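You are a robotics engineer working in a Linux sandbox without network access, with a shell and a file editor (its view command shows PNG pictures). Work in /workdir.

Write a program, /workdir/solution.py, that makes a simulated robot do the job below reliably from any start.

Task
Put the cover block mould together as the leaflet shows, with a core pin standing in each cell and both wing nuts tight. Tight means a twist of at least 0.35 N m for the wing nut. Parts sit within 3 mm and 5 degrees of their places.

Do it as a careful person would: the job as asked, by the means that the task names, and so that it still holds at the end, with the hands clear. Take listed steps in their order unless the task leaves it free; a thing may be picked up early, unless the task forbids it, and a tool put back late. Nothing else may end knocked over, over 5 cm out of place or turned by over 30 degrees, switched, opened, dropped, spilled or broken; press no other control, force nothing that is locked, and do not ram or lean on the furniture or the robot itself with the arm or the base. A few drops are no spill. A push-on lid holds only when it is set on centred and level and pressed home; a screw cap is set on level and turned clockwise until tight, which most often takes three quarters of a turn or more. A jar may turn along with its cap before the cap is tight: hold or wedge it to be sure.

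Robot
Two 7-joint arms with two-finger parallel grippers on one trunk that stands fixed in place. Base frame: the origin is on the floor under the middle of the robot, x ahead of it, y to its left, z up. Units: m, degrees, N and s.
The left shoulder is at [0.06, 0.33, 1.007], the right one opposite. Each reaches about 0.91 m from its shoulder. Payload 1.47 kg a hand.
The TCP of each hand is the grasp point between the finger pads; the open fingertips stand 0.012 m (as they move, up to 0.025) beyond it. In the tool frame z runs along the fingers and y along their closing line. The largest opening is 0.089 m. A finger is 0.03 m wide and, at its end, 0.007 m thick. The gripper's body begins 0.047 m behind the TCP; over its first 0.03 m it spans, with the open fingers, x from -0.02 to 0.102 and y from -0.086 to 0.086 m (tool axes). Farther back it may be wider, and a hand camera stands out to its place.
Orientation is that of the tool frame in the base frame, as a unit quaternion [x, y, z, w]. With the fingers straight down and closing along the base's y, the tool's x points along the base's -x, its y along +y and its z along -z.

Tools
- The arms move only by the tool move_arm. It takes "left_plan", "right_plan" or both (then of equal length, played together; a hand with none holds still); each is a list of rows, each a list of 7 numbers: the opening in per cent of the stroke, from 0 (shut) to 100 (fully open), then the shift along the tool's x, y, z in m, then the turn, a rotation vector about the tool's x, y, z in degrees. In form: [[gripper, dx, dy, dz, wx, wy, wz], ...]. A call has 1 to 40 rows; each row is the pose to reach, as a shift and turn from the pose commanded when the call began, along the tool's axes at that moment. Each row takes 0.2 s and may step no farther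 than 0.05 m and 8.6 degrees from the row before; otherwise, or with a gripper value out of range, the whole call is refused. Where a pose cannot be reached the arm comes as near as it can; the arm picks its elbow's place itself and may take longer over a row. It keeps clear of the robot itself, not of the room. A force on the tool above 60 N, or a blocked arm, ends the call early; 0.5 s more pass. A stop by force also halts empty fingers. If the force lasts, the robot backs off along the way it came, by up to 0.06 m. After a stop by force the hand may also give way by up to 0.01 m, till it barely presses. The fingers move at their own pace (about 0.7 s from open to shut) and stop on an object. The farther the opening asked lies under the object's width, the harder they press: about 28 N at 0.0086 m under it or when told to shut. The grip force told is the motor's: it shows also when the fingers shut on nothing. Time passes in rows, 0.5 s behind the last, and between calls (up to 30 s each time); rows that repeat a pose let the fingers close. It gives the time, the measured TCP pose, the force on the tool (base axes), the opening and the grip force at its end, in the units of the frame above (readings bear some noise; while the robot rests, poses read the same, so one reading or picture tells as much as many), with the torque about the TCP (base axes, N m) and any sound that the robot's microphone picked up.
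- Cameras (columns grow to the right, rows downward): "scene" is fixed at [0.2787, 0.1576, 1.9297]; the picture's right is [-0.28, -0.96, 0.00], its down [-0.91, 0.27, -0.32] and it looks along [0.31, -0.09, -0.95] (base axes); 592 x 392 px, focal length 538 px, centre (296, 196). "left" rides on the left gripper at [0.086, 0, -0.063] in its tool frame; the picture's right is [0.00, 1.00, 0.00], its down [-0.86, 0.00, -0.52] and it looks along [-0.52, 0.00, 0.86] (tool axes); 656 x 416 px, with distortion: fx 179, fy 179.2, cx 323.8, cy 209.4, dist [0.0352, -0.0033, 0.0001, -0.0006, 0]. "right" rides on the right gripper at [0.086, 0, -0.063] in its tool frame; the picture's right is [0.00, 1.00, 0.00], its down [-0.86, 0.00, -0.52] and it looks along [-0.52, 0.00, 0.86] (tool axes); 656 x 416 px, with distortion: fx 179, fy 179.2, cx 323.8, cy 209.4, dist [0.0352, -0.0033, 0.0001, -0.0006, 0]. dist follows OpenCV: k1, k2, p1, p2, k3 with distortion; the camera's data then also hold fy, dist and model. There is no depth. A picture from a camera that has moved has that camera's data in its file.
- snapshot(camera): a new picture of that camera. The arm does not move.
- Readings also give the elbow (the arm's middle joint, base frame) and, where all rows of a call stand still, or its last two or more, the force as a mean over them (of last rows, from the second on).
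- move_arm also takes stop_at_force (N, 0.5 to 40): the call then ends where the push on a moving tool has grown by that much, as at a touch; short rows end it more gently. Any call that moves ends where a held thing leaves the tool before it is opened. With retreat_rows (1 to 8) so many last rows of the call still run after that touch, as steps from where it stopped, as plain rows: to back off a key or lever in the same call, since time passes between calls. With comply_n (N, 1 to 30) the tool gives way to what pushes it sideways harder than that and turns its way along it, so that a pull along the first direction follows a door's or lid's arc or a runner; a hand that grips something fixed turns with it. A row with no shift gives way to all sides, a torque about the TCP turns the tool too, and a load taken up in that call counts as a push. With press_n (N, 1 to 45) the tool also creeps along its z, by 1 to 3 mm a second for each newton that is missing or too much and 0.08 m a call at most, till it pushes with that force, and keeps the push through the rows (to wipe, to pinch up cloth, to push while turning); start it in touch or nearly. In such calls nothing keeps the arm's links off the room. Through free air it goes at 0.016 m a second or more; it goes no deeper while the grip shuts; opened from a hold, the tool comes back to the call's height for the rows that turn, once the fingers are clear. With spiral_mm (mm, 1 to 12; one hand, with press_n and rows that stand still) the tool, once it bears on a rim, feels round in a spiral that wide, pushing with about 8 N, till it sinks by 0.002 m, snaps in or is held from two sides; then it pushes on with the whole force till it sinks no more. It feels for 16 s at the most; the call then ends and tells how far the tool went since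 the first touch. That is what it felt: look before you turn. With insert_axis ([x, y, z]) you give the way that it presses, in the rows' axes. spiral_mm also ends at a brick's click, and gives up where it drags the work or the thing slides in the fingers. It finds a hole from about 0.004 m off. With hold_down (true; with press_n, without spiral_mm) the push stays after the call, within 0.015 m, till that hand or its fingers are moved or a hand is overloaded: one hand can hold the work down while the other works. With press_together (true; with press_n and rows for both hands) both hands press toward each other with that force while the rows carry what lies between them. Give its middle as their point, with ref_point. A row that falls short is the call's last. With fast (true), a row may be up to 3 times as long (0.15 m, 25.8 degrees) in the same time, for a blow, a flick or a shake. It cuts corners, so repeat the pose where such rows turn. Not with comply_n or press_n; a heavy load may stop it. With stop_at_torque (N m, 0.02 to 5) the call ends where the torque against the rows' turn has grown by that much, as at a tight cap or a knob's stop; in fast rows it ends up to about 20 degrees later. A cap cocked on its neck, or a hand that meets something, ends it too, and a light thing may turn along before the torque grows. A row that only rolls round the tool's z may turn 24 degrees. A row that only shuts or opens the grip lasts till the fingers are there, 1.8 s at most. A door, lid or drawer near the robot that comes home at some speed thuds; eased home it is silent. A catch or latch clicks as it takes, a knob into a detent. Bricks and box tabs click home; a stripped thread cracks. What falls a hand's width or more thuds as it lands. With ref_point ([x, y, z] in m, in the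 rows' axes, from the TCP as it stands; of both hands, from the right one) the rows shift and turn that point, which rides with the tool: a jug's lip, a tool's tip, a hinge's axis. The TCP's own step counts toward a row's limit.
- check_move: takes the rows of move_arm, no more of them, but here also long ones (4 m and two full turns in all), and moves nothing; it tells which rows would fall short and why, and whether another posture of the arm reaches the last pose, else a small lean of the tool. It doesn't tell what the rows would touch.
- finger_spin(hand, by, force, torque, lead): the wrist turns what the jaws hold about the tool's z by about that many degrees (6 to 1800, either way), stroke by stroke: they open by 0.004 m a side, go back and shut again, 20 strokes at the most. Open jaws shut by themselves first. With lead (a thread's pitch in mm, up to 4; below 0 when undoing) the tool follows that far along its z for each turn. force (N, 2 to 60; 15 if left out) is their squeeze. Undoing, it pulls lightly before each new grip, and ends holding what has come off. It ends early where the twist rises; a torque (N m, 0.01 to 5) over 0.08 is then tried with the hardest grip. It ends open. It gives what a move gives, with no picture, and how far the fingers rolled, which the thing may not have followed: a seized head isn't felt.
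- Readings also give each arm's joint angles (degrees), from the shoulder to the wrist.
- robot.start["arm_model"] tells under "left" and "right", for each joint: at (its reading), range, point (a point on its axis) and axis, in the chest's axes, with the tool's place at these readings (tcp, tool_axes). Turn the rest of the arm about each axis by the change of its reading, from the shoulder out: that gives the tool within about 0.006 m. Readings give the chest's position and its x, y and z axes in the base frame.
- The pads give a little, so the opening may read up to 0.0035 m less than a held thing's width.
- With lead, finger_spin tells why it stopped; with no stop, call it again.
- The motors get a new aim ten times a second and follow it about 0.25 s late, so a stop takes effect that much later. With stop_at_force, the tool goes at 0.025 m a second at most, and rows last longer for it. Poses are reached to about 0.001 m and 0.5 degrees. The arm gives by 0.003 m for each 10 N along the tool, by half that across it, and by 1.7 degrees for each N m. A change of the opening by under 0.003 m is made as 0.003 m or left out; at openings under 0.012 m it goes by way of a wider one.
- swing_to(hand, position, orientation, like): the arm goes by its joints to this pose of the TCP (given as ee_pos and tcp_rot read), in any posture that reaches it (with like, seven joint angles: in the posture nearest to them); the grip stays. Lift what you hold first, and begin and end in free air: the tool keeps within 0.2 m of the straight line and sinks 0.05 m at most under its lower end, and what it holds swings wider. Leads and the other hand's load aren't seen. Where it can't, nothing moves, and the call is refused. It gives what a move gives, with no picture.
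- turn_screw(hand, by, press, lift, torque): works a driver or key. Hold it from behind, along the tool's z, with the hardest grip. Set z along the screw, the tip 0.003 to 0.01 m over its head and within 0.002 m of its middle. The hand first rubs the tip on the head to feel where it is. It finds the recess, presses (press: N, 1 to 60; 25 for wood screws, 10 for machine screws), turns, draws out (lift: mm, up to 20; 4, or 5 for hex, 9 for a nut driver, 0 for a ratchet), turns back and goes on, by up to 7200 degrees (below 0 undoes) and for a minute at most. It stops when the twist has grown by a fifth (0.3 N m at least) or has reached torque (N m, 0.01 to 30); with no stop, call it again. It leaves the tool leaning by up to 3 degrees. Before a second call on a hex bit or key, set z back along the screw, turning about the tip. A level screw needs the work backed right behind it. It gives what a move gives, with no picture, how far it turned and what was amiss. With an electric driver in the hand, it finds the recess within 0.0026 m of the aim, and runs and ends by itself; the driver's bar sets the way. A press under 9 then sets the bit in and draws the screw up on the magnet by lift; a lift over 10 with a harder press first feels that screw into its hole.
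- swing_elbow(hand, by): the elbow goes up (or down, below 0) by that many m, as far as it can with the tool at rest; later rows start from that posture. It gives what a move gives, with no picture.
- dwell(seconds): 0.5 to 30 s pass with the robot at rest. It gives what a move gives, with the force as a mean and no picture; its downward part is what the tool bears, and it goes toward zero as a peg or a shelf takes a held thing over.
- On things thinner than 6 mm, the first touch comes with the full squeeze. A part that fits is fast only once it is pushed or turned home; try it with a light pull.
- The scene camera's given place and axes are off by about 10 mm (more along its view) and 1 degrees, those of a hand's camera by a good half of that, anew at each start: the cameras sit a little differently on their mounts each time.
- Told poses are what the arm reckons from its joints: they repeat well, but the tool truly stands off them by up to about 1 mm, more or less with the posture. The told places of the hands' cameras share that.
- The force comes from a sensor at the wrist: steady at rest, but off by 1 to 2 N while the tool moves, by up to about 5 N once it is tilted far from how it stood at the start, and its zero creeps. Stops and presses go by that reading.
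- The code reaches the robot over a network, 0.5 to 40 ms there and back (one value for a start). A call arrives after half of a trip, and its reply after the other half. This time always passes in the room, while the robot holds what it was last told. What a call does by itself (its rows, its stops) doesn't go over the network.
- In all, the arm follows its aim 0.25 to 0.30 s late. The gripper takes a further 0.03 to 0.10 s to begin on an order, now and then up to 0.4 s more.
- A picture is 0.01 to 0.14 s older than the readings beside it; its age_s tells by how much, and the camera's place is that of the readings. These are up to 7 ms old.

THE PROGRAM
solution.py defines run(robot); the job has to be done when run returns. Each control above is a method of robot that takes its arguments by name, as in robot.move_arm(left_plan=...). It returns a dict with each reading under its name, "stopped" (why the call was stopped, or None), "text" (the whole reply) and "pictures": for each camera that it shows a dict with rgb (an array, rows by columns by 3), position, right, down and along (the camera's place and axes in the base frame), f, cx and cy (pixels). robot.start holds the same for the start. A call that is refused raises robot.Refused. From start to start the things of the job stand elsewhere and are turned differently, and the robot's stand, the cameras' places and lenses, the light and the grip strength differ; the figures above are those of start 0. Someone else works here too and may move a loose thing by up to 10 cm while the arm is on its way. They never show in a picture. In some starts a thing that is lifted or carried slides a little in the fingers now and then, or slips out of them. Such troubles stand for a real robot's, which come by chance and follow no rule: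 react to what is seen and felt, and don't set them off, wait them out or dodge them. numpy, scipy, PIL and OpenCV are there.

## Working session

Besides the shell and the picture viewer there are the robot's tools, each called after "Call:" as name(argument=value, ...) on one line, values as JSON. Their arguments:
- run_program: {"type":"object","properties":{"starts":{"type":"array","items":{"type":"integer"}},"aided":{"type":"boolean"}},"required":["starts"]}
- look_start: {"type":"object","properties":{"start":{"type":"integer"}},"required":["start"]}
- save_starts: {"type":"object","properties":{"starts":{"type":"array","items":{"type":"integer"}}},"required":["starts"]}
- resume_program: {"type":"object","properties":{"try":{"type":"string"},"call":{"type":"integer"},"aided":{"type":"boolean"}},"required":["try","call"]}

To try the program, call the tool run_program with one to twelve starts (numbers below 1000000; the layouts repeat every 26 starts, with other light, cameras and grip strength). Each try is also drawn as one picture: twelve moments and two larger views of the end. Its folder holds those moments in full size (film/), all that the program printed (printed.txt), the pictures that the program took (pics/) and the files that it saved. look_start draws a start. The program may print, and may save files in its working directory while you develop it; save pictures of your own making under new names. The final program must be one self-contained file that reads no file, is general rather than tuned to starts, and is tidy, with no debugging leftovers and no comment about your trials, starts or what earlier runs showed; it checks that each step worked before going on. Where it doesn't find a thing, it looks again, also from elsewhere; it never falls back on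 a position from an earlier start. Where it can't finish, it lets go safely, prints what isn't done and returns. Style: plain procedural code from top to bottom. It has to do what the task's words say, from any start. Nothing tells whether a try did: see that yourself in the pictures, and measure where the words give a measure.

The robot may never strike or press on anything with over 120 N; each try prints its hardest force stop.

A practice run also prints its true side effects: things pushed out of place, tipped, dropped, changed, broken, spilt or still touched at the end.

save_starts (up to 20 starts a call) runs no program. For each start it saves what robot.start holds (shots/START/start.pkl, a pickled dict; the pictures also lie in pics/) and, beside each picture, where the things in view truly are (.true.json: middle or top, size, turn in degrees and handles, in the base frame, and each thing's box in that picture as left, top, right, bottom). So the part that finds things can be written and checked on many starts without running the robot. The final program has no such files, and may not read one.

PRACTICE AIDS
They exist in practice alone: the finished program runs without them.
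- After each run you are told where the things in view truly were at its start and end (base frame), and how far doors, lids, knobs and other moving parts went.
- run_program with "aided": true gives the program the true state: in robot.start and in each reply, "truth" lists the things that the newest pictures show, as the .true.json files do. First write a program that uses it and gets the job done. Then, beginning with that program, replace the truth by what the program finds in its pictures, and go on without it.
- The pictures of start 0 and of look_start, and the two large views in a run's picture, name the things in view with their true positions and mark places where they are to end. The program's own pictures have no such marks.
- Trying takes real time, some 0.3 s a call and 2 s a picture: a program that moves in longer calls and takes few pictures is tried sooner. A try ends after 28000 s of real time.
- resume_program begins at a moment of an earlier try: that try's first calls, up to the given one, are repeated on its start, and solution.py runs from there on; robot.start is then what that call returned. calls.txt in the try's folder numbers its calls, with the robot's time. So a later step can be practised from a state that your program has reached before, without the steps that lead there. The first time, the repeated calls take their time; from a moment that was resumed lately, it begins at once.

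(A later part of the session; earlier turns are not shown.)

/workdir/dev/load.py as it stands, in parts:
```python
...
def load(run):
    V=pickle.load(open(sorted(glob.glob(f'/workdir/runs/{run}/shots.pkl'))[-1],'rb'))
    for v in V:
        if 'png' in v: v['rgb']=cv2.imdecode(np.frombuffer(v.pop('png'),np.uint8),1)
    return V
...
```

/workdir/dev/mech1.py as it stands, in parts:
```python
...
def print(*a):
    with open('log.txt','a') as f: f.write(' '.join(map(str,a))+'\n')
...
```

```bash
cd /workdir && cat src/p3_motion.py && cat dev/collect.py && cat dev/hook.py
```

```text
# ---------------------------------------------------------------- moving

def call(control, **arguments):
    world["reply"] = getattr(world["robot"], control)(**arguments)
    return world["reply"]


def tool_pose(hand, reply=None):
    reply = reply or world["reply"]
    turn = Rotation.from_quat(reply[hand + "_tcp_rot"]).as_rotvec(degrees=True)
    return frame(reply[hand + "_ee_pos"], turn)


def tool_frame(position, heading, lean=(0, 0, 0)):
    """Fingers down with the camera toward the heading, then turned by the lean."""
    return frame(position, lean) @ frame(turn=(0, 0, heading)) @ frame(turn=(180, 0, 0))


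def heading_and_lean(pose):
    lean = unit(np.cross(-UP, pose[:3, 2])) * angle_between(-UP, pose[:3, 2])
    return bearing((frame(turn=-lean) @ pose)[:3, 0]), lean


def stretch_and_roll(hand, pose):
    """The distance from shoulder to wrist, and about how far the last joint is turned."""
    out = (pose[:3, 3] - SHOULDER[hand]) @ pose[:3, :3]
    return np.hypot(np.hypot(*out[:2]) - WRIST_ASIDE, out[2] - WRIST_BEHIND), bearing(out)


def within_reach(hand, pose):
    stretch, roll = stretch_and_roll(hand, pose)
    return STRETCH_RANGE[0] < stretch < STRETCH_RANGE[1] and abs(roll) < ROLL_LIMIT


def poses_between(hand, start, end, step=0.04):
    """A straight way that turns the hand round the side on which its last joint has room."""
    (heading, lean), (end_heading, end_lean) = heading_and_lean(start), heading_and_lean(end)
    turn = stretch_and_roll(hand, end)[1] - stretch_and_roll(hand, start)[1]
    turn += wrap(end_heading - heading - turn)
    if abs(turn) > 345:
        turn = wrap(turn)
    shift = end[:3, 3] - start[:3, 3]
    count = int(max(np.linalg.norm(shift) / step, (abs(turn) + np.linalg.norm(end_lean - lean)) / 8)) + 1
    return [tool_frame(start[:3, 3] + share * shift, heading + share * turn, lean + share * (end_lean - lean))
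            for share in np.arange(1, count + 1) / count]


def follow(hand, poses, **options):
    """Moves through the poses; returns why the move was stopped, or None."""
    opening = float(np.clip(100 * world["opening"][hand] / STROKE, 0, 100))
    for first in range(0, len(poses), 20):
        back = inverse(tool_pose(hand))
        steps = [back @ pose for pose in poses[first:first + 20]]
        rows = [[opening, *step[:3, 3].tolist(), *turn_of(step).tolist()] for step in steps]
        stopped = call("move_arm", **{hand + "_plan": rows}, **options)["stopped"]
        if stopped:
            return stopped
    return None


def move_straight(hand, pose, step=0.04, **options):
    return follow(hand, poses_between(hand, tool_pose(hand), pose, step) + [pose], **options)


def viewpoint(hand, target, roll, height, outward=0, sideways=0):
    """A pose that has the target in clear sight; the hand leans outward as far as its reach demands."""
    out = unit((target - SHOULDER[hand]) * [1, 1, 0])
    for extra in range(0, 200, 5):
        lean = min(outward + extra, 30)
        pose = tool_frame((0, 0, 0), bearing(out) + roll, lean * np.cross(out, UP) + sideways * out)
        camera, sight = apply(pose, [CAMERA_AT, CLEAR_SIGHT])
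        distance = (height + max(camera[2], 0)) / -sight[2]
        pose = moved(pose, target - distance * sight - camera - 0.003 * (outward + extra - lean) * out)
        if stretch_and_roll(hand, pose)[0] < STRETCH_RANGE[1] - 0.015:
            break
    return pose


def upright_posture(hand, pose):
    """About the joint angles that reach the pose with the elbow straight up."""
    stretch, roll = stretch_and_roll(hand, pose)
    aside = pose[:3, :3] @ [np.cos(np.radians(roll)), np.sin(np.radians(roll)), 0]
    wrist = pose[:3, 3] - WRIST_BEHIND * pose[:3, 2] - WRIST_ASIDE * aside - SHOULDER[hand]
    at_shoulder, at_elbow = (np.degrees(np.arccos(np.clip((a * a + b * b - c * c) / (2 * a * b), -1, 1)))
                             for a, b, c in ((UPPER_ARM, stretch, FOREARM), (UPPER_ARM, FOREARM, stretch)))
    lift, bend = angle_between(UP, wrist) - at_shoulder - 10.2, 202.9 - at_elbow
    forearm = frame(turn=(0, 0, bearing(wrist))) @ frame(turn=(0, lift + bend, 0))
    fingers = pose[:3, 2] @ forearm[:3, :3]
    roll = bearing(forearm[:3, 2] @ pose[:3, :3])
    mirror = 1 if hand == "left" else -1
    return [float(angle) for angle in (-mirror * bearing(wrist), lift, 0, bend, -mirror * bearing(fingers),
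                                       angle_between(UP, fingers), mirror * roll)]


def swing(hand, pose):
    return call("swing_to", hand=hand, position=pose[:3, 3].tolist(), like=upright_posture(hand, pose),
                orientation=Rotation.from_matrix(pose[:3, :3]).as_quat().tolist())["stopped"]

def park_pose(hand):
    side = 1 if hand == "left" else -1
    return tool_frame((0.30, 0.36*side, 1.07), 7*side+np.clip(stretch_and_roll(hand,tool_pose(hand))[1],-120,120))
def trav(h,pose):
    P=poses_between(h,tool_pose(h),pose,0.015)
    for p in P[::-12][::-1]:
        try: swing(h,p)
        except world['robot'].Refused: pass
def run(robot):
    world.update(robot=robot, reply=robot.start, opening={h:STROKE for h in HANDS}, mount={h:np.eye(4) for h in HANDS+("scene",)}, things=[])
    T=robot.start['truth']
    sd=[t for t in T if t['name']=='mould side'][0]; s=sd['size'][0]/0.25; z0=sd['foot_top_z'][0]
    P=[t for t in T if t['name']=='core pin']
    a=np.radians(P[0]['yaw']); u=np.array([np.cos(a),np.sin(a),0]); v=np.array([-u[1],u[0],0])
    B=np.mean([p['centre'] for p in P],0)-0.25*s*u-0.04*v; B[2]=z0+0.016*s
    look('left'); look('right'); look("scene")
    for h in HANDS: trav(h,park_pose(h))
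    for h in HANDS:
        k=1 if h=="left" else -1
        for roll,d,lo,ls in [(-135,0.20,0,0),(-90,0.14,25,0),(-35,0.14,5,-20),(20,0.15,20,0),(80,0.12,0,0),(135,0.16,10,15)]:
            trav(h,viewpoint(h,B,roll*k,d,lo,ls*k)); look(h)
        for a_,b_,roll in [(0.14,0.10,120),(0.10,-0.18,100),(0.38,-0.15,80),(0.28,0,140),(0.38,0.12,100)]:
            trav(h,viewpoint(h,B-k*a_*u+b_*v,roll*k,0.22)); look(h)
        trav(h,park_pose(h))

# ================= DEV HOOK
import pickle as _pk, builtins as _b, time as _t, traceback as _tb
_SH=[]
def log(*a):
    with open('log.txt','a') as f: f.write(' '.join(str(np.round(x,4)) if isinstance(x,(np.ndarray,float)) else str(x) for x in a)+'\n')
def print(*a):
    log('PRINT',*a); _b.print(*a)
class _Spy:
    def __init__(s,r): s.r=r; s.start=r.start; s.Refused=r.Refused; s.last=r.start; s.n=0
    def __getattr__(s,name):
        def f(**kw):
            import sys
            fr=sys._getframe(1); st=[]
            while fr and fr.f_code.co_name!='run': st.append(fr.f_code.co_name); fr=fr.f_back
            tag='/'.join(x for x in st[::-1] if x not in('call','follow','look','move_straight','<listcomp>'))
            try: r=getattr(s.r,name)(**kw)
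            except Exception as e:
                log('REFUSED',tag,name,e); raise
            s.n+=1
            if name=='snapshot':
                c=kw['camera']; v=dict(r['pictures'][c]); v.update(tag=tag,hand=c,truth=r.get('truth'),n=s.n,reply={k:x for k,x in s.last.items() if k.startswith(('left','right'))})
                v['world']=_pk.dumps({k:x for k,x in world.items() if k in('scale','mount','things','table','held')},2) if not any('views' in t for t in world.get('things',[])) else None
                v['png']=cv2.imencode('.png',v.pop('rgb'))[1].tobytes(); _SH.append(v)
                log(f'#{s.n} snap {len(_SH)-1} {c} {tag}')
            elif 'time_s' in r:
                h=kw.get('hand') or ('left' if 'left_plan' in kw else 'right'); e=''
                if name=='move_arm':
                    rows=kw[h+'_plan']; want=tool_pose(h,s.last)@frame(rows[-1][1:4],rows[-1][4:]); got=tool_pose(h,r)
                    e=f"n{len(rows)} g{rows[-1][0]*.887:.0f} err{np.round((got-want)[:3,3]*1000,1)} {np.linalg.norm(turn_of(got@inverse(want))):.1f}d sr{stretch_and_roll(h,got)[0]:.3f},{stretch_and_roll(h,got)[1]:.0f}"
                if name=='swing_to':
                    got=tool_pose(h,r); want=frame(kw['position'],Rotation.from_quat(kw['orientation']).as_rotvec(degrees=True))
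                    e=f"SW err{np.round((got-want)[:3,3]*1000,1)} {np.linalg.norm(turn_of(got@inverse(want))):.1f}d sr{stretch_and_roll(h,got)[0]:.3f},{stretch_and_roll(h,got)[1]:.0f} dj{np.abs(np.subtract(kw['like'],r[h+'_joint angles'])).max():.0f}"
                ex=[l for l in r['text'].split('\n') if l.strip() and not l.startswith(('left','right','chest','time_s','stopped','truth'))]
                if ex: e+=' TEXT '+' | '.join(ex)[:400]
                o={k:x for k,x in kw.items() if not k.endswith('plan') and k not in('hand','position','orientation','like')}
                log(f"#{s.n} t{r['time_s']:.0f} {tag} {h[0]} {r[h+'_ee_pos']} {e} {o or ''} F{r[h+'_force']} M{r[h+'_moment']} gap{r[h+'_finger_gap']*1000:.1f}/{r[h+'_gripper_force']} j{np.round(r[h+'_joint angles']).astype(int).tolist()}"+(f" STOP {r['stopped']}" if r['stopped'] else ''))
                s.last=r
            r=dict(r); r.pop('truth',None)
            return r
        return f
_run=run
def run(robot):
    t=_t.process_time()
    try: _run(_Spy(robot))
    except Exception:
        log(_tb.format_exc()); raise
    finally:
        log('cpu',_t.process_time()-t); _pk.dump(_SH,open('shots.pkl','wb'))
```

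```bash
cd /workdir && cat dev/off.py dev/load.py dev/pk.py && cat tmp/t7.py && cat tmp/t8.py
```

```text
import sys,glob,pickle,time; sys.path.insert(0,'/workdir/dev')
from load import *
for f in sorted(glob.glob('/workdir/src/p*.py')): exec(compile(open(f).read(),f,'exec'))
np.set_printoptions(suppress=True,linewidth=200,precision=4)
def reset():
    world.clear(); world.update(mount={h:np.eye(4) for h in HANDS+("scene",)},things=[],scale=1.0,opening={h:STROKE for h in HANDS}); build_shapes()
def views_of(V):
    out=[]
    for v in V:
        w=make_view(v,v['hand'],v['reply']); w['rgb']=v['rgb']; w['truth']=v.get('truth'); w['tag']=v['tag']; out.append(w)
    return out
NAMES={'mould side':'side','divider plate':'divider','end block':'block','core pin':'pin','wing nut':'nut','leaflet':'leaflet','concrete cover block':'cube'}
def truth_things(V):
    T=list({(t['name'],tuple(t['centre'])):t for v in V for t in v['truth']}.values())
    return [dict(kind=NAMES[t['name']],pose=frame(t['centre'][:2]+[t['foot_top_z'][0]],(0,0,t['yaw'])),size=t['size']) for t in T if t['name'] in NAMES]
def overlay(view,things,k=2,grip=True):
    im=cv2.resize(view['rgb'][:,:,::-1],None,fx=k,fy=k,interpolation=cv2.INTER_CUBIC)
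    for t in things:
        if t['pose'] is None: continue
        sh=world['shapes'][t['kind']]; P=apply(t['pose'],sh['edges'][:,0]); eye=camera_pose(view)[:3,3]
        ok=~hidden(sh['edges'][:,0],apply(inverse(t['pose']),eye),sh['planes'])
        for x,y in (pixels_of(view,P[ok])+.5)*k-.5:
            if 0<=x<im.shape[1]-1 and 0<=y<im.shape[0]-1: im[int(round(y)),int(round(x))]=(0,255,255)
    if grip and view['gripper']:
        for s in gripper_solids(view.get('gap',STROKE)):
            cv2.polylines(im,[cv2.convexHull(np.clip(pixels_of(view,apply(view['tool'],s))*k,-3000,3000).astype(np.int32))],True,(255,0,255))
    return im[::-1,::-1].copy() if view['hand']!='scene' else im
import pickle,cv2,numpy as np,glob
def load(run):
    V=pickle.load(open(sorted(glob.glob(f'/workdir/runs/{run}/shots.pkl'))[-1],'rb'))
    for v in V:
        if 'png' in v: v['rgb']=cv2.imdecode(np.frombuffer(v.pop('png'),np.uint8),1)
    return V
def montage(ims,cols,out):
    H=max(i.shape[0] for i in ims);W=max(i.shape[1] for i in ims)
    ims=[cv2.copyMakeBorder(i,0,H-i.shape[0],0,W-i.shape[1],0) for i in ims]
    while len(ims)%cols: ims.append(ims[0]*0)
    cv2.imwrite(out,np.vstack([np.hstack(ims[i:i+cols]) for i in range(0,len(ims),cols)]))
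import cv2,numpy as np,sys,pickle
# pk.py run out cols scale crop(x0,y0,x1,y1|-) idx...   (rotated by 180)
run,out,cols,sc,crop=sys.argv[1:6]; cols=int(cols); sc=float(sc)
from load import load; V=load(run)
if len(sys.argv)==6: print([(i,v['hand'][0],v['tag']) for i,v in enumerate(V)]); sys.exit()
ims=[]
for i in map(int,sys.argv[6:]):
    im=V[i]['rgb'][:,:,::-1]
    if V[i]['hand']!='scene': im=im[::-1,::-1]
    if crop!='-':
        x0,y0,x1,y1=map(int,crop.split(',')); im=im[y0:y1,x0:x1]
    im=cv2.resize(im.copy(),None,fx=sc,fy=sc,interpolation=cv2.INTER_CUBIC if sc>1 else cv2.INTER_AREA)
    cv2.putText(im,f"{i} {V[i]['hand']} {V[i].get('tag','')}",(3,14),0,0.5,(0,255,255),1); ims.append(im)
H=max(i.shape[0] for i in ims);W=max(i.shape[1] for i in ims)
ims=[cv2.copyMakeBorder(i,0,H-i.shape[0],0,W-i.shape[1],0) for i in ims]
while len(ims)%cols: ims.append(ims[0]*0)
cv2.imwrite(out,np.vstack([np.hstack(ims[i:i+cols]) for i in range(0,len(ims),cols)]))
exec(open('/workdir/dev/off.py').read())
CAL=pickle.load(open('tmp/cal2.pkl','rb'))
for r in CAL:
    reset(); V=load(r); W=views_of(V); T=truth_things(V); sd=[t for t in T if t['kind']=='side'][0]
    world['plate']=dict(kind='plate',pose=None); world['things']=[world['plate']]; world['bench']=frame((0.65,0,0.74),(0,0,-90)); t=time.time()
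    H=list(search('slab',W[:3],world['bench'],BENCH+.1,[frame((0,0,z)) for z in (-0.005,0.015,0.035)],[],0.008))
    sc,p=H[0]
    if p[1,0]>0: p=moved(p,turn=180*UP)
    set_plate(p); t1=time.time()-t
    C=W[3:9]+W[14:20]
    s1=calibrate('slab',[plate_outline(v) for v in C],(40,30,20,12,8,5,3)); p1=world['plate']['pose']; s2=calibrate('plate',C,(3,3,2,1.5)); p2=world['plate']['pose']; sc2=world['scale']
    H2=list(search('leaflet',W[:3]+C,world['bench']@frame((0,.2,0)),(.5,.4),[np.eye(4)],things_but(),0.012))
    L,sl=fit_pose('leaflet',H2[0][1],W[:2]+C,things_but(),(.03,.03,0),(0,0,5),.08,(20,14,10,6,4,3,2))
    LT=min([t for t in T if t['kind']=='leaflet'],key=lambda t:np.linalg.norm(t['pose']-p))
    s3=calibrate('plate',W[3:],(2,1.5)); p3=world['plate']['pose']
    print(r[4:],np.round([h[0] for h in H[:2]],2),((p-p3)[:3,3]*1000).round(),round(bearing(p[:3,0])-bearing(p3[:3,0]),1),np.round([s1,s2,s3],2),((p1-p3)[:3,3]*1000).round(1),((p2-p3)[:3,3]*1000).round(1),np.round(np.array([sc2,world['scale']])/(sd['size'][0]/.25),4),'dz',round((world['bench']-sd['pose'])[2,3]*1000,1),
      'leaf',np.round([h[0] for h in H2[:2]],2),((H2[0][1]-LT['pose'])[:3,3]*1000).round(),round(wrap(bearing(H2[0][1][:3,0])-bearing(LT['pose'][:3,0]))),((L-LT['pose'])[:3,3]*1000).round(),round(sl,2),round(t1,1),round(time.time()-t,1))
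    CAL[r]=dict(mount=world['mount'],scale=world['scale'],plate=p3)
pickle.dump(CAL,open('tmp/cal2.pkl','wb'))
exec(open('/workdir/dev/off.py').read())
CAL=pickle.load(open('tmp/cal2.pkl','rb'))
def err(kind,p,T):
    t=min([t for t in T if t['kind']==kind],key=lambda t:np.linalg.norm((t['pose']-p)[:3,3]))
    a=wrap(bearing(p[:3,0])-bearing(t['pose'][:3,0])); a={'pin':0,'cube':wrap(4*a)/4,'side':a}.get(kind,wrap(2*a)/2)
    return f"{np.linalg.norm((t['pose']-p)[:2,3])*1000:.1f}/{a:.0f}"
for r,c in list(CAL.items())[int(sys.argv[1])::2]:
    reset(); V=load(r); W=views_of(V); T=truth_things(V); world.update(mount=c['mount'],scale=c['scale']); build_shapes()
    world['plate']=dict(kind='plate',pose=None); world['things']=[world['plate']]; set_plate(c['plate']); t=time.time()
    C=W[3:9]+W[14:20]
    o=[r[4:],]
    world['things']+=detect_leaflet(W[3:]); o+=[err('leaflet',world['things'][-1]['pose'],T),round(time.time()-t)]
    for kind,n,z in (('block',2,0),('side',2,0),('nut',2,0),('pin',3,6),('divider',2,6),('cube',3,0)):
        D=detect(kind,W[3:],world['bench'],0.92*BENCH,[frame(mm([0,0,z]))],things_but())
        o+=[kind]+[err(kind,d['pose'],T) for d in D]
        if kind=='side': o+=[(round(grooves_seen(d['pose'],W[3:],things_but())),round(grooves_seen(d['pose']@frame(turn=180*UP),W[3:],things_but()))) for d in D]
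        world['things']+=D[:n]
    print(*o,round(time.time()-t),flush=True)
```

```bash
cd /workdir && cat dev/mech1.py; ls shots | head -40; ls shots/0 shots/0/pics; python3 -c "
import json
d=json.load(open('start0/pics/000_scene.true.json')) if __import__('os').path.exists('start0/pics/000_scene.true.json') else json.load(open('shots/0/pics/000_scene.true.json'))
for t in d: print(t)"
```

```text
import numpy as np, pickle, time, cv2
from scipy.spatial.transform import Rotation as Rot
S={}
def wrap(a): return (a+180.)%360.-180.
def tool_rot(heading, lean=(0,0)):
    return Rot.from_rotvec([lean[0],lean[1],0],degrees=True)*Rot.from_euler('z',heading,degrees=True)*Rot.from_quat([1,0,0,0])
def shoulder(h): return np.array([0.06,0.33 if h=='left' else -0.33,1.007])
def azim(h,p):
    d=np.array(p)[:2]-shoulder(h)[:2]; return np.degrees(np.arctan2(d[1],d[0]))
def pose(h):
    r=S['r']; return np.array(r[h+'_ee_pos']),Rot.from_quat(r[h+'_tcp_rot'])
def split(R):
    z=R.apply([0,0,1]); ax=np.cross([0,0,-1],z); s=np.linalg.norm(ax)
    lean=ax/max(s,1e-9)*np.degrees(np.arctan2(s,-z[2]))
    x=(Rot.from_rotvec(-lean,degrees=True)*R).apply([1,0,0])
    return np.degrees(np.arctan2(x[1],x[0])),lean[:2]
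def lean_to(direction,deg):
    "fingers point toward direction by deg"
    a=np.radians(direction); return (deg*np.sin(a),-deg*np.cos(a))
def call(name,**kw):
    t=time.time()
    r=getattr(S['robot'],name)(**kw)
    if 'time_s' in r: S['r']=r
    return r
def rows_for(h,poses,g):
    p0,R0=pose(h)
    return [[float(g),*map(float,R0.inv().apply(p-p0)),*map(float,(R0.inv()*R).as_rotvec(degrees=True))] for p,R in poses]
def show(h,tag,p=None,R=None):
    r=S['r']; p1,R1=pose(h)
    e='' if p is None else f"err {np.round((p1-p)*1000,1)} {np.round((R1*R.inv()).as_rotvec(degrees=True),1)}"
    print(tag,h,p1,e,r['stopped'],'F',r[h+'_force'],'M',r[h+'_moment'],'gap',r[h+'_finger_gap'],r[h+'_gripper_force'],'j',np.round(r[h+'_joint angles']).astype(int),'t',r['time_s'])
def go(h,p,heading,lean=(0,0),g=None,step=0.04,still=1,**kw):
    if g is None: g=S.get('g'+h,100)
    S['g'+h]=g
    p=np.array(p,float); lean=np.array(lean,float)
    p0,R0=pose(h); h0,l0=split(R0)
    j7=S['r'][h+'_joint angles'][6]
    c0=azim(h,p0)+(j7 if h=='left' else -j7); h0=c0+wrap(h0-c0)
    c1=azim(h,p); h1=c1+wrap(heading-c1)
    if abs(h0+wrap(heading-h0)-c1)<190: h1=h0+wrap(heading-h0)
    n=int(max(1,np.ceil(np.linalg.norm(p-p0)/step),np.ceil((abs(h1-h0)+np.linalg.norm(lean-l0))/8)))
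    path=[(p0+(p-p0)*k/n,tool_rot(h0+(h1-h0)*k/n,l0+(lean-l0)*k/n)) for k in range(1,n+1)]
    path+=[path[-1]]*still
    m=20 if abs(h1-h0)>150 else 40
    for i in range(0,len(path),m):
        r=call('move_arm',**{h+'_plan':rows_for(h,path[i:i+m],g)},**kw)
        if r['stopped']: break
    show(h,'go',p,tool_rot(heading,lean))
    return r
SH=[]
def snap(c,tag=''):
    r=S['robot'].snapshot(camera=c)
    v=dict(r['pictures'][c]); v.update(tag=tag,hand=c,truth=r.get('truth'))
    if c!='scene':
        v.update(tcp=S['r'][c+'_ee_pos'],quat=S['r'][c+'_tcp_rot'],gap=S['r'][c+'_finger_gap'],joints=S['r'][c+'_joint angles'])
    SH.append(v)
    return v
def dump():
    pickle.dump(SH,open('shots.pkl','wb'))
def things(name):
    return [t for t in S['robot'].start['truth'] if t['name']==name]
_log=[]
def print(*a):
    with open('log.txt','a') as f: f.write(' '.join(map(str,a))+'\n')
Z=np.array([0,0,1.])
def tip(gap): return np.sqrt(0.055**2-(gap/2-0.0089)**2)-0.030
def pct(gap): return min(100,gap/0.0887*100)
def rel(h,d=(0,0,0),g=None,n=1,still=0,tag='rel',**kw):
    if g is None: g=S.get('g'+h,100)
    S['g'+h]=g
    p0,R0=pose(h); e=R0.inv().apply(np.array(d,float))
    rows=[[float(g),*map(float,e*k/n),0,0,0] for k in range(1,n+1)]
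    r=call('move_arm',**{h+'_plan':rows+[rows[-1]]*still},**kw); show(h,tag)
    extra={k:v for k,v in r.items() if not k.startswith(('left','right','chest')) and k not in('text','stopped','time_s','truth','pictures')}
    if extra: print('   ',extra)
    return r
def true_near(v,name,p):
    return min([t for t in v['truth'] if t['name']==name],key=lambda t:np.linalg.norm(np.subtract(t['centre'],p)))
def run(robot):
    S['robot']=robot; S['r']=robot.start
    try: main(robot)
    finally: dump()
def main(robot):
    s=1.036; zt=0.739; B=np.array([0.632,-0.0313,0.7556]); a=-93.7
    u=np.array([np.cos(np.radians(a)),np.sin(np.radians(a)),0]); v=np.array([-u[1],u[0],0])
    def pick(h,name,near,dyaw,w,depth):
        t=true_near(robot.start,name,near)
        for k in range(2):
            c=np.array(t['centre']); top=t['foot_top_z'][1]
            go(h,[c[0],c[1],top+(0.1 if k==0 else 0.05)],t['yaw']+dyaw,g=pct(w+0.02),still=2)
            t=true_near(snap(h,'pre '+name),name,c)
        c=np.array(t['centre']); go(h,[c[0],c[1],top+0.05],t['yaw']+dyaw)
        p=np.array([c[0],c[1],top-depth+tip(w)])
        go(h,p,t['yaw']+dyaw,step=0.02,still=2)
        rel(h,g=0,tag='grip'); rel(h,still=2)
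        off=pose(h)[0][2]-t['foot_top_z'][0]
        go(h,p+0.10*Z,t['yaw']+dyaw,step=0.025,still=3)
        print('   held',true_near(snap(h,'held '+name),name,pose(h)[0]))
        return off
    def place(h,name,P,yaw,dyaw,off,entry,w,release=True):
        go(h,P+(off+0.09)*Z,yaw+dyaw,still=2)
        p=P+(off+entry+0.004)*Z
        go(h,p,yaw+dyaw,step=0.02,still=3)
        t=true_near(snap(h,'over '+name),name,pose(h)[0]); print('   over',t,np.round(np.array(t['centre'])-P,4))
        p=pose(h)[0]-np.r_[np.array(t['centre'])[:2]-P[:2],0]
        go(h,p,yaw+dyaw,still=3)
        r=rel(h,-(entry+0.008)*Z,n=int((entry+0.008)/0.003)+1,stop_at_force=8,tag='down')
        print('   left to go',pose(h)[0][2]-P[2]-off)
        if pose(h)[0][2]-P[2]-off>0.002:
            r=rel(h,still=3,press_n=12,spiral_mm=3,tag='spiral'); print(r['text'].split('chest axes')[1])
            print('   left to go',pose(h)[0][2]-P[2]-off)
        if release:
            rel(h,g=pct(w+0.012),tag='open')
            rel(h,0.09*Z,n=4)
            t=true_near(snap(h,'set '+name),name,P); print('   set',t,np.round(np.array(t['centre'])-P,4))
    go('right',[0.33,-0.38,1.02],90)
    go('left',[0.5,0.2,0.95],-90)
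    for k in range(3): rel('left',still=3,tag='zero')
    for k in range(4): rel('left',(0.0003,0,0),still=3,tag='0.3mm')
    for k in range(3): rel('left',(0,0,-0.005),still=3,tag='z5mm')
    off=pick('left','mould side',[0.557,0.16,0.76],0,0.022*s,0.026)
    place('left','mould side',B-0.036*s*v,a,0,off,0.012*s,0.022*s)
    off=pick('left','mould side',[0.695,0.247,0.76],0,0.022*s,0.026)
    place('left','mould side',B+0.036*s*v,a+180,0,off,0.012*s,0.022*s)
    go('left',[0.4,0.38,1.02],-90)
    for k,y in [(-1,-0.246),(1,-0.298)]:
        off=pick('right','divider plate',[0.557,y,0.777],90,0.006*s,0.020)
        place('right','divider plate',B+k*0.028*s*u,a,90,off,0.040*s,0.006*s)
    off=pick('right','end block',[0.532,-0.436,0.765],90,0.044*s,0.025)
    place('right','end block',B+0.103*s*u,a,90,off,0.062*s,0.044*s)
    go('right',[0.33,-0.38,1.02],90)
    off=pick('left','end block',[0.516,0.383,0.765],90,0.044*s,0.025)
    place('left','end block',B-0.103*s*u,a,90,off,0.062*s,0.044*s)
    off=pick('left','wing nut',[0.655,0.333,0.765],90,0.051*s,0.020)
    place('left','wing nut',B-0.103*s*u+0.060*s*Z,a+180,0,off,0.002*s,0.051*s,release=False)
    print('   nut',true_near(snap('left','on stud'),'wing nut',pose('left')[0]))
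    snap('scene')
0
1
10
11
12
13
14
15
16
17
18
19
2
20
21
22
23
24
25
26
3
4
42
5
52
6
7
8
9
shots/0:
pics
start.pkl

shots/0/pics:
000_left.json
000_left.png
000_left.true.json
000_right.json
000_right.png
000_right.true.json
000_scene.json
000_scene.png
000_scene.true.json
time_s
things
```

View /workdir/start0/pics/000_scene.png

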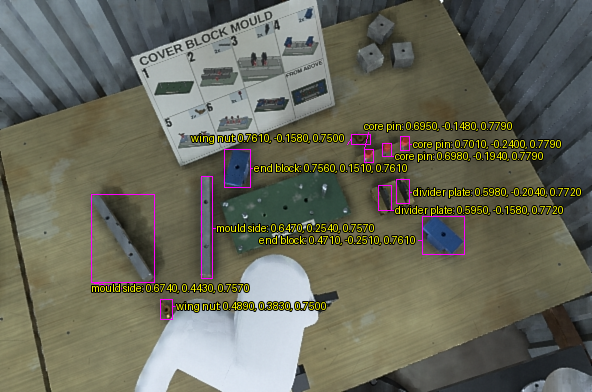

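```bash
cd /workdir/dev && python3 pk.py 013_start5 ../tmp/a.png 2 1 - 20 21 22 23 24 16
```

```text
(no output)
```

View /workdir/tmp/a.png

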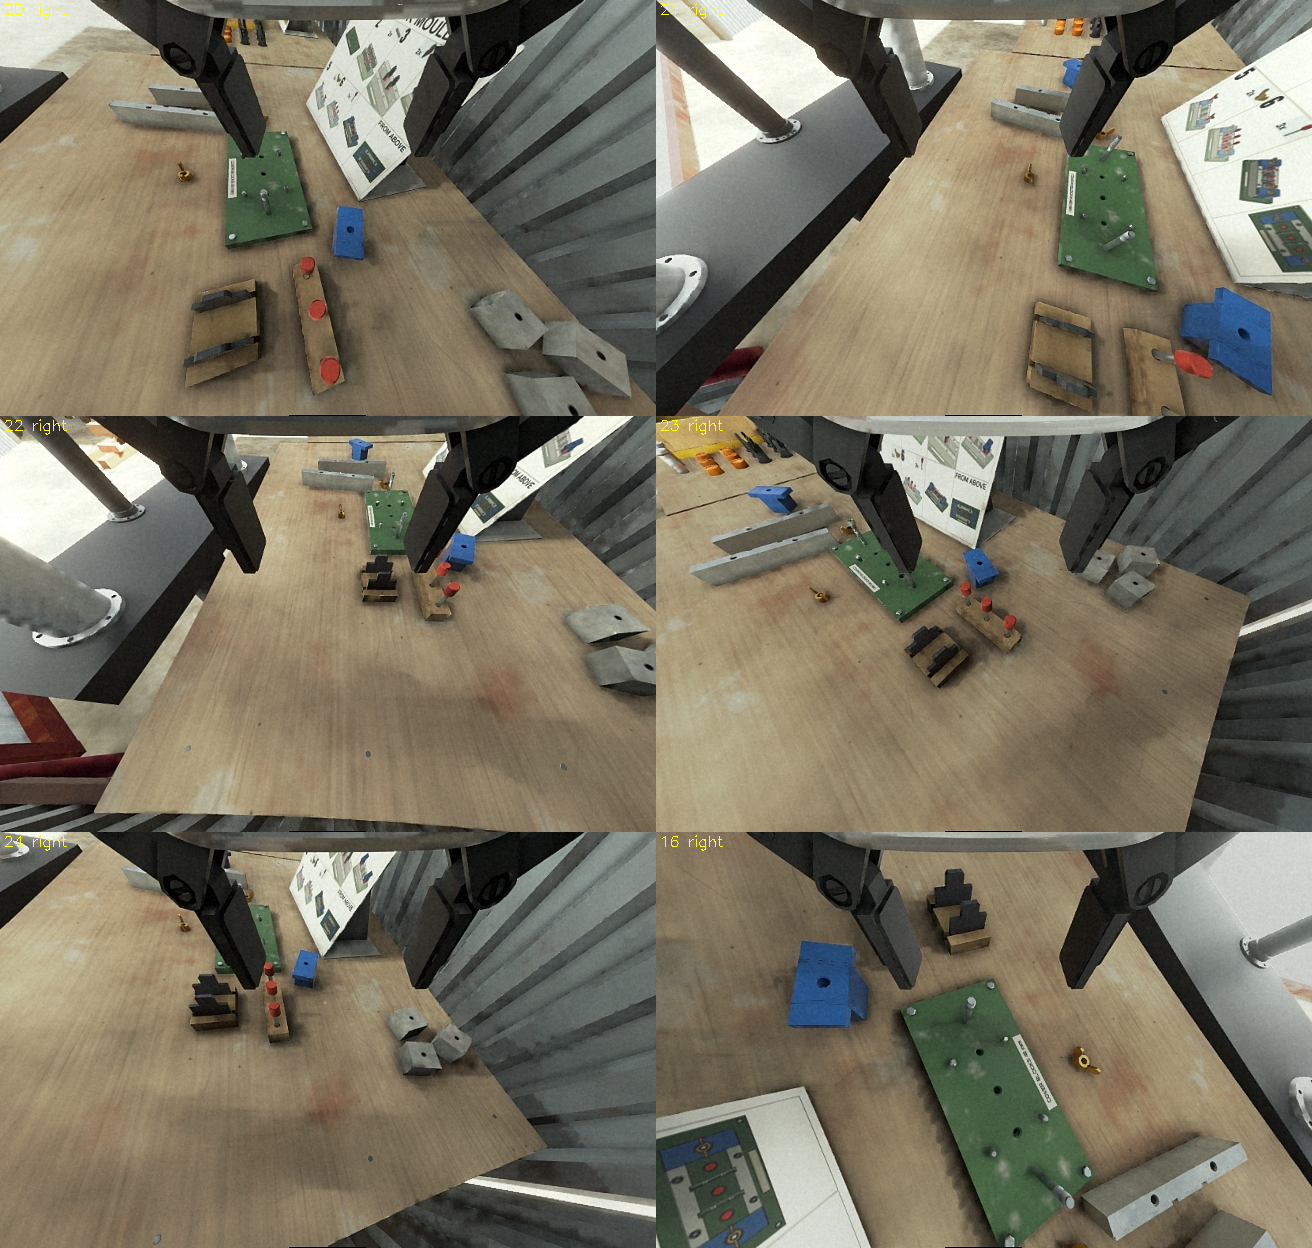

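```bash
cd /workdir && ls runs/007_start25 runs/008_start25 && wc -l runs/00[678]_start25/log.txt && grep -n "down\|left to go" runs/006_start25/log.txt | cut -c1-260 | head -16; tail -28 runs/008_start25/log.txt | cut -c1-250
```

```text
runs/007_start25:
calls.txt
film
film.png
log.txt
pics
printed.txt
shots.pkl
solution.py

runs/008_start25:
calls.txt
film
film.png
log.txt
pics
printed.txt
shots.pkl
solution.py
  136 runs/006_start25/log.txt
  127 runs/007_start25/log.txt
  175 runs/008_start25/log.txt
  438 total
25:down left [ 0.5945 -0.0301  0.7959]  stopped in row 7 (left hand): the force on the tool changed by as much as was asked; the commanded pose now lies on the row's line, as far along as the tool got F [0.0, 0.0, -5.6] M [0.04, 0.03, -0.01] gap 0.0229 27.0 j 
27:   left to go 9.999999999998899e-05
43:down left [ 0.6693 -0.0334  0.7964]  stopped in row 7 (left hand): the force on the tool changed by as much as was asked; the commanded pose now lies on the row's line, as far along as the tool got F [1.0, -0.3, -6.3] M [-0.03, 0.04, 0.03] gap 0.0229 27.9 j
45:   left to go 9.999999999998899e-05
62:down right [ 0.6348 -0.0024  0.823 ]  stopped in row 17 (right hand): the force on the tool changed by as much as was asked; the commanded pose now lies on the row's line, as far along as the tool got F [0.2, -0.6, 0.2] M [-0.07, 0.03, 0.04] gap 0.0063 27.3
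64:   left to go 0.0006999999999999229
80:down right [ 0.6305 -0.0603  0.8224]  None F [0.8, -0.4, 3.5] M [-0.01, -0.01, 0.01] gap 0.0063 27.4 j [ 33  41 -10  84   8  56  25] t 120.1
81:   left to go 0.00039999999999995595
97:down right [ 0.6252 -0.1378  0.8065]  stopped in row 25 (right hand): the force on the tool changed by as much as was asked; the commanded pose now lies on the row's line, as far along as the tool got F [-0.1, -0.1, -2.5] M [-0.02, -0.02, -0.02] gap 0.0456 
99:   left to go -1.1102230246251565e-16
116:down left [0.6524 0.2892 0.8026]  None F [0.2, 0.2, -0.3] M [-0.03, 0.02, -0.01] gap 0.0 21.5 j [ 33  41 -35  96  28  53 -17] t 175.1
117:   left to go -0.0034000000000000696
133:down left [0.6386 0.075  0.8463]  stopped in row 4 (left hand): the force on the tool changed by as much as was asked; the commanded pose now lies on the row's line, as far along as the tool got F [0.3, 0.0, -0.4] M [-0.01, 0.11, 0.0] gap 0.0525 28.2 j [ 5
135:   left to go 0.0006399999999999739
roll 57.4 right [ 0.6251 -0.1385  0.8357]  None F [-0.9, 0.0, 0.2] M [-0.09, -0.19, 0.92] gap 0.0527 27.8 j [ 26  33  -8  94   5  54 -42] t 317.3
    []
dwell right [ 0.6251 -0.1386  0.8356]  None F [-0.8, 0.5, 0.1] M [0.01, 0.03, 0.78] gap 0.0527 27.5 j [ 26  33  -8  94   5  54 -41] t 318.3
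dwell right [ 0.6251 -0.1386  0.8356]  None F [-1.2, 1.4, -0.7] M [-0.34, -0.6, 0.37] gap 0.0527 27.6 j [ 26  33  -8  94   5  54 -41] t 319.4
{'name': 'wing nut', 'centre': [0.625, -0.138, 0.821], 'size': [0.053, 0.022, 0.026], 'yaw': 144.0, 'tilt': 0, 'foot_top_z': [0.808, 0.834]} {'name': 'end block', 'centre': [0.625, -0.139, 0.782], 'size': [0.046, 0.095, 0.052], 'yaw': -95.0, 'tilt': 
roll 54.4 right [ 0.6251 -0.1385  0.8356]  None F [0.5, 0.1, -0.2] M [-0.02, 0.02, 1.01] gap 0.0525 27.5 j [ 26  33  -9  95   6  53 -39] t 320.2
    []
dwell right [ 0.6251 -0.1385  0.8356]  None F [-0.6, 0.5, 0.1] M [0.02, 0.06, 0.86] gap 0.0525 28.0 j [ 26  32  -9  95   6  53 -38] t 321.2
dwell right [ 0.625  -0.1386  0.8355]  None F [2.1, 0.1, -0.6] M [0.12, 0.28, 0.21] gap 0.0525 28.4 j [ 26  32  -9  95   6  53 -38] t 322.2
{'name': 'wing nut', 'centre': [0.625, -0.138, 0.821], 'size': [0.053, 0.022, 0.026], 'yaw': 142.0, 'tilt': 0, 'foot_top_z': [0.808, 0.834]} {'name': 'end block', 'centre': [0.625, -0.139, 0.782], 'size': [0.046, 0.095, 0.052], 'yaw': -95.0, 'tilt': 
roll 51.4 right [ 0.6248 -0.1389  0.8356]  None F [-0.1, 0.7, -2.0] M [-0.02, 0.0, 0.98] gap 0.0525 27.6 j [ 26  32  -9  95   6  53 -36] t 323.1
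    []
dwell right [ 0.6248 -0.1389  0.8356]  None F [-1.1, 1.9, -3.3] M [-0.21, -0.19, 0.76] gap 0.0525 28.3 j [ 26  32  -9  95   6  53 -36] t 324.1
dwell right [ 0.6247 -0.1389  0.8356]  None F [-2.9, 1.4, -1.3] M [0.15, 0.22, 0.85] gap 0.0525 28.1 j [ 26  33  -9  95   6  53 -36] t 325.1
{'name': 'wing nut', 'centre': [0.625, -0.138, 0.821], 'size': [0.053, 0.022, 0.026], 'yaw': 141.0, 'tilt': 0, 'foot_top_z': [0.808, 0.834]} {'name': 'end block', 'centre': [0.625, -0.139, 0.782], 'size': [0.046, 0.095, 0.052], 'yaw': -95.0, 'tilt': 
roll 48.3 right [ 0.6249 -0.1387  0.8357]  None F [-1.3, 1.0, -1.3] M [-0.02, 0.03, 0.99] gap 0.0527 27.9 j [ 27  33 -10  94   6  54 -33] t 326.0
    []
dwell right [ 0.6249 -0.1387  0.8357]  None F [-0.1, 0.8, -0.3] M [0.07, 0.06, 0.85] gap 0.0527 27.9 j [ 27  33 -10  94   6  54 -33] t 327.0
dwell right [ 0.6249 -0.1387  0.8357]  None F [0.8, 0.8, -0.3] M [-0.08, -0.01, 0.51] gap 0.0527 27.5 j [ 27  33 -10  94   6  54 -33] t 328.0
{'name': 'wing nut', 'centre': [0.625, -0.138, 0.821], 'size': [0.053, 0.022, 0.026], 'yaw': 141.0, 'tilt': 0, 'foot_top_z': [0.808, 0.834]} {'name': 'end block', 'centre': [0.625, -0.139, 0.782], 'size': [0.046, 0.095, 0.052], 'yaw': -95.0, 'tilt': 
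roll 44.9 right [ 0.6248 -0.1387  0.8358]  None F [-0.4, 0.0, 0.2] M [-0.04, -0.04, 0.78] gap 0.0527 27.6 j [ 27  33 -10  95   7  54 -30] t 328.9
    []
dwell right [ 0.6248 -0.1387  0.8358]  None F [-0.2, 0.3, 0.1] M [-0.14, -0.13, 0.65] gap 0.0527 27.4 j [ 27  33 -10  95   7  54 -30] t 329.9
dwell right [ 0.6248 -0.1387  0.8358]  None F [0.0, 0.2, 0.1] M [-0.1, -0.06, 0.53] gap 0.0527 27.5 j [ 27  33 -10  95   7  54 -30] t 330.9
{'name': 'wing nut', 'centre': [0.625, -0.138, 0.821], 'size': [0.053, 0.022, 0.026], 'yaw': 140.0, 'tilt': 0, 'foot_top_z': [0.808, 0.834]} {'name': 'end block', 'centre': [0.625, -0.139, 0.782], 'size': [0.046, 0.095, 0.052], 'yaw': -95.0, 'tilt': 
open right [ 0.6254 -0.1387  0.8357]  None F [0.1, 0.4, 0.2] M [-0.05, 0.01, -0.01] gap 0.0668 0.0 j [ 27  33 -10  95   7  53 -29] t 332.8
rel right [ 0.6246 -0.1394  0.8863]  None F [-0.1, 0.2, 0.1] M [-0.03, -0.02, 0.03] gap 0.0668 0.1 j [ 27  29 -11  92   6  60 -28] t 334.0
{'name': 'wing nut', 'centre': [0.625, -0.138, 0.821], 'size': [0.053, 0.022, 0.026], 'yaw': 140.0, 'tilt': 0, 'foot_top_z': [0.808, 0.834]} {'name': 'end block', 'centre': [0.625, -0.139, 0.782], 'size': [0.046, 0.095, 0.052], 'yaw': -95.0, 'tilt': 
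```

```bash
cd /workdir && sed -n '/^def main/,$p' runs/008_start25/solution.py | cut -c1-220; grep -v "^ *\[\]\|^dwell\|^{" runs/008_start25/log.txt | sed 's/ j \[.*//' | cut -c1-230 | sed -n '1,6p;44,66p'
```

```text
def main(robot):
    s=1.036; zt=0.739; B=np.array([0.632,-0.0313,0.7556]); a=-93.7
    u=np.array([np.cos(np.radians(a)),np.sin(np.radians(a)),0]); v=np.array([-u[1],u[0],0])
    h='right'; w=0.051*s
    call('dwell',seconds=0.5)
    go(h,[0.423,-0.09,0.87],31,g=85,still=2)
    t=true_near(snap(h),'wing nut',[0.423,-0.09,0.75]); c=np.array(t['centre'])
    go(h,[c[0],c[1],zt+0.006+tip(w)],t['yaw']-90,step=0.02,still=2)
    rel(h,g=0,tag='grip'); off=pose(h)[0][2]-zt
    go(h,[c[0],c[1],zt+off+0.1],t['yaw']-90)
    P=B+0.103*s*u+(0.062*s+off)*Z
    go(h,P+0.02*Z,150)
    go(h,P+0.004*Z,150,still=3)
    print(true_near(snap(h,'over'),'wing nut',P))
    rel(h,-0.01*Z,n=6,stop_at_force=5,tag='down')
    print(true_near(snap(h,'on'),'wing nut',P))
    P=pose(h)[0]
    for k in range(24):
        r=roll(h,180,dz=0.00075*s,stop_at_torque=0.25)
        if r['stopped']: 
            print(true_near(snap(h,'turned'),'wing nut',P))
            call('dwell',seconds=1); show(h,'dwell')
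            for j in range(12):
                roll(h,3); call('dwell',seconds=0.5); show(h,'dwell'); call('dwell',seconds=0.5); show(h,'dwell')
                V=snap(h,'turned'); print(true_near(V,'wing nut',P),true_near(V,'end block',P))
            break
        rel(h,g=pct(w+0.014),tag='open')
        P=P-0.00075*s*Z
        roll(h,-180,step=22.5)
        go(h,P,150)
        rel(h,g=0,tag='grip')
    rel(h,g=pct(w+0.014),tag='open'); rel(h,0.05*Z,n=3)
    V=snap(h,'turned'); print(true_near(V,'wing nut',P),true_near(V,'end block',P))
go right [ 0.4226 -0.0909  0.8701] err [-0.4 -0.9  0.1] [ 0.1 -0.2  0.1] None F [0.3, 0.0, -0.1] M [0.0, 0.04, 0.0] gap 0.0752 0.0
go right [ 0.4225 -0.0892  0.7672] err [-0.5  0.8  0.1] [ 0.  0. -0.] None F [0.3, 0.1, 0.1] M [0.0, 0.04, 0.02] gap 0.0752 0.1
grip right [ 0.4226 -0.0892  0.7674]  None F [0.3, 0.2, 0.2] M [-0.02, 0.04, 0.02] gap 0.0525 27.8
go right [ 0.4233 -0.09    0.8672] err [ 0.3  0.  -0.2] [ 0.  0. -0.] None F [0.4, 0.0, -0.5] M [0.02, 0.05, 0.0] gap 0.0525 28.1
go right [ 0.6252 -0.1376  0.8669] err [ 0.1  0.2 -1.3] [0.  0.  0.1] None F [0.1, 0.2, -0.5] M [-0.01, 0.0, 0.01] gap 0.0525 27.4
go right [ 0.6254 -0.1375  0.8524] err [0.3 0.3 0.2] [-0.  -0.1 -0. ] None F [0.2, 0.0, -0.6] M [0.02, 0.03, 0.01] gap 0.0525 27.8
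roll -30.4 right [ 0.6245 -0.1377  0.8408]  None F [-2.9, 1.0, 1.3] M [-0.25, 0.3, 0.05] gap 0.0525 28.6
open right [ 0.6246 -0.1377  0.8409]  None F [0.1, 0.3, 0.1] M [-0.04, 0.0, 0.01] gap 0.0672 0.0
roll 149.7 right [ 0.6253 -0.1384  0.8406]  None F [0.1, 0.3, 0.2] M [-0.04, -0.01, 0.0] gap 0.0672 0.1
go right [ 0.6254 -0.1384  0.8406] err [ 0.1 -0.4  0.2] [ 0.1 -0.   0.2] None F [0.2, 0.2, 0.0] M [-0.03, 0.01, 0.0] gap 0.0672 0.0
grip right [ 0.6254 -0.1383  0.8408]  None F [-0.4, -0.1, 2.5] M [-0.02, 0.03, 0.0] gap 0.0525 28.5
roll -30.0 right [ 0.625  -0.1377  0.8405]  None F [-3.4, 0.4, 2.8] M [0.0, 0.08, 0.03] gap 0.0525 27.4
open right [ 0.6249 -0.1378  0.8405]  None F [0.2, 0.2, -0.1] M [-0.03, 0.01, 0.0] gap 0.0672 0.0
roll 150.2 right [ 0.6258 -0.1383  0.8389]  None F [0.2, 0.2, -0.2] M [-0.01, 0.03, 0.0] gap 0.0672 0.1
go right [ 0.6249 -0.1374  0.8399] err [-0.4  0.6  0.3] [ 0.  0. -0.] None F [0.3, 0.1, -0.1] M [0.0, 0.03, 0.0] gap 0.0672 0.1
grip right [ 0.6253 -0.1378  0.8401]  None F [0.3, 0.1, 0.1] M [0.0, 0.02, -0.01] gap 0.0525 27.8
roll -30.2 right [ 0.6254 -0.138   0.8396]  None F [-1.1, 0.0, 2.0] M [-0.04, 0.05, 0.01] gap 0.0525 27.8
open right [ 0.6254 -0.138   0.8394]  None F [0.3, 0.3, 0.0] M [-0.03, 0.03, 0.01] gap 0.0672 0.0
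roll 150.1 right [ 0.6255 -0.1377  0.8394]  None F [0.3, 0.4, -0.4] M [-0.06, 0.02, 0.01] gap 0.0672 0.1
go right [ 0.6252 -0.1385  0.8381] err [-0.1 -0.5 -0.7] [ 0.3  0.2 -0.1] None F [0.2, 0.2, 0.0] M [-0.04, 0.03, 0.01] gap 0.0672 0.0
grip right [ 0.6251 -0.1378  0.8389]  None F [0.2, 0.4, 0.0] M [-0.04, 0.02, 0.0] gap 0.0525 27.7
roll -30.5 right [ 0.6254 -0.1378  0.8386]  None F [-0.8, 0.3, 2.3] M [-0.04, 0.06, 0.05] gap 0.0525 27.7
open right [ 0.6252 -0.1381  0.8376]  None F [0.2, 0.3, 0.0] M [-0.03, 0.02, 0.01] gap 0.0672 0.0
roll 150.0 right [ 0.6249 -0.1375  0.8369]  None F [0.2, 0.5, -0.2] M [-0.04, 0.03, 0.0] gap 0.0672 0.1
go right [ 0.6256 -0.1387  0.8391] err [ 0.3 -0.7  1. ] [ 0.1  0.1 -0.3] None F [0.1, 0.2, -0.2] M [-0.01, 0.01, 0.01] gap 0.0672 0.0
grip right [ 0.6258 -0.1382  0.8393]  None F [0.2, 0.4, 0.0] M [-0.02, -0.01, 0.01] gap 0.0527 28.1
roll -30.5 right [ 0.6248 -0.1377  0.8393]  None F [-1.4, 2.2, 2.3] M [-0.03, 0.1, 0.05] gap 0.0527 28.0
open right [ 0.625  -0.1385  0.8381]  None F [0.1, 0.4, 0.0] M [-0.04, 0.01, 0.0] gap 0.0672 0.1
roll 150.0 right [ 0.6247 -0.1381  0.838 ]  None F [-0.3, 0.4, -0.2] M [-0.04, -0.06, 0.0] gap 0.0672 0.1
```

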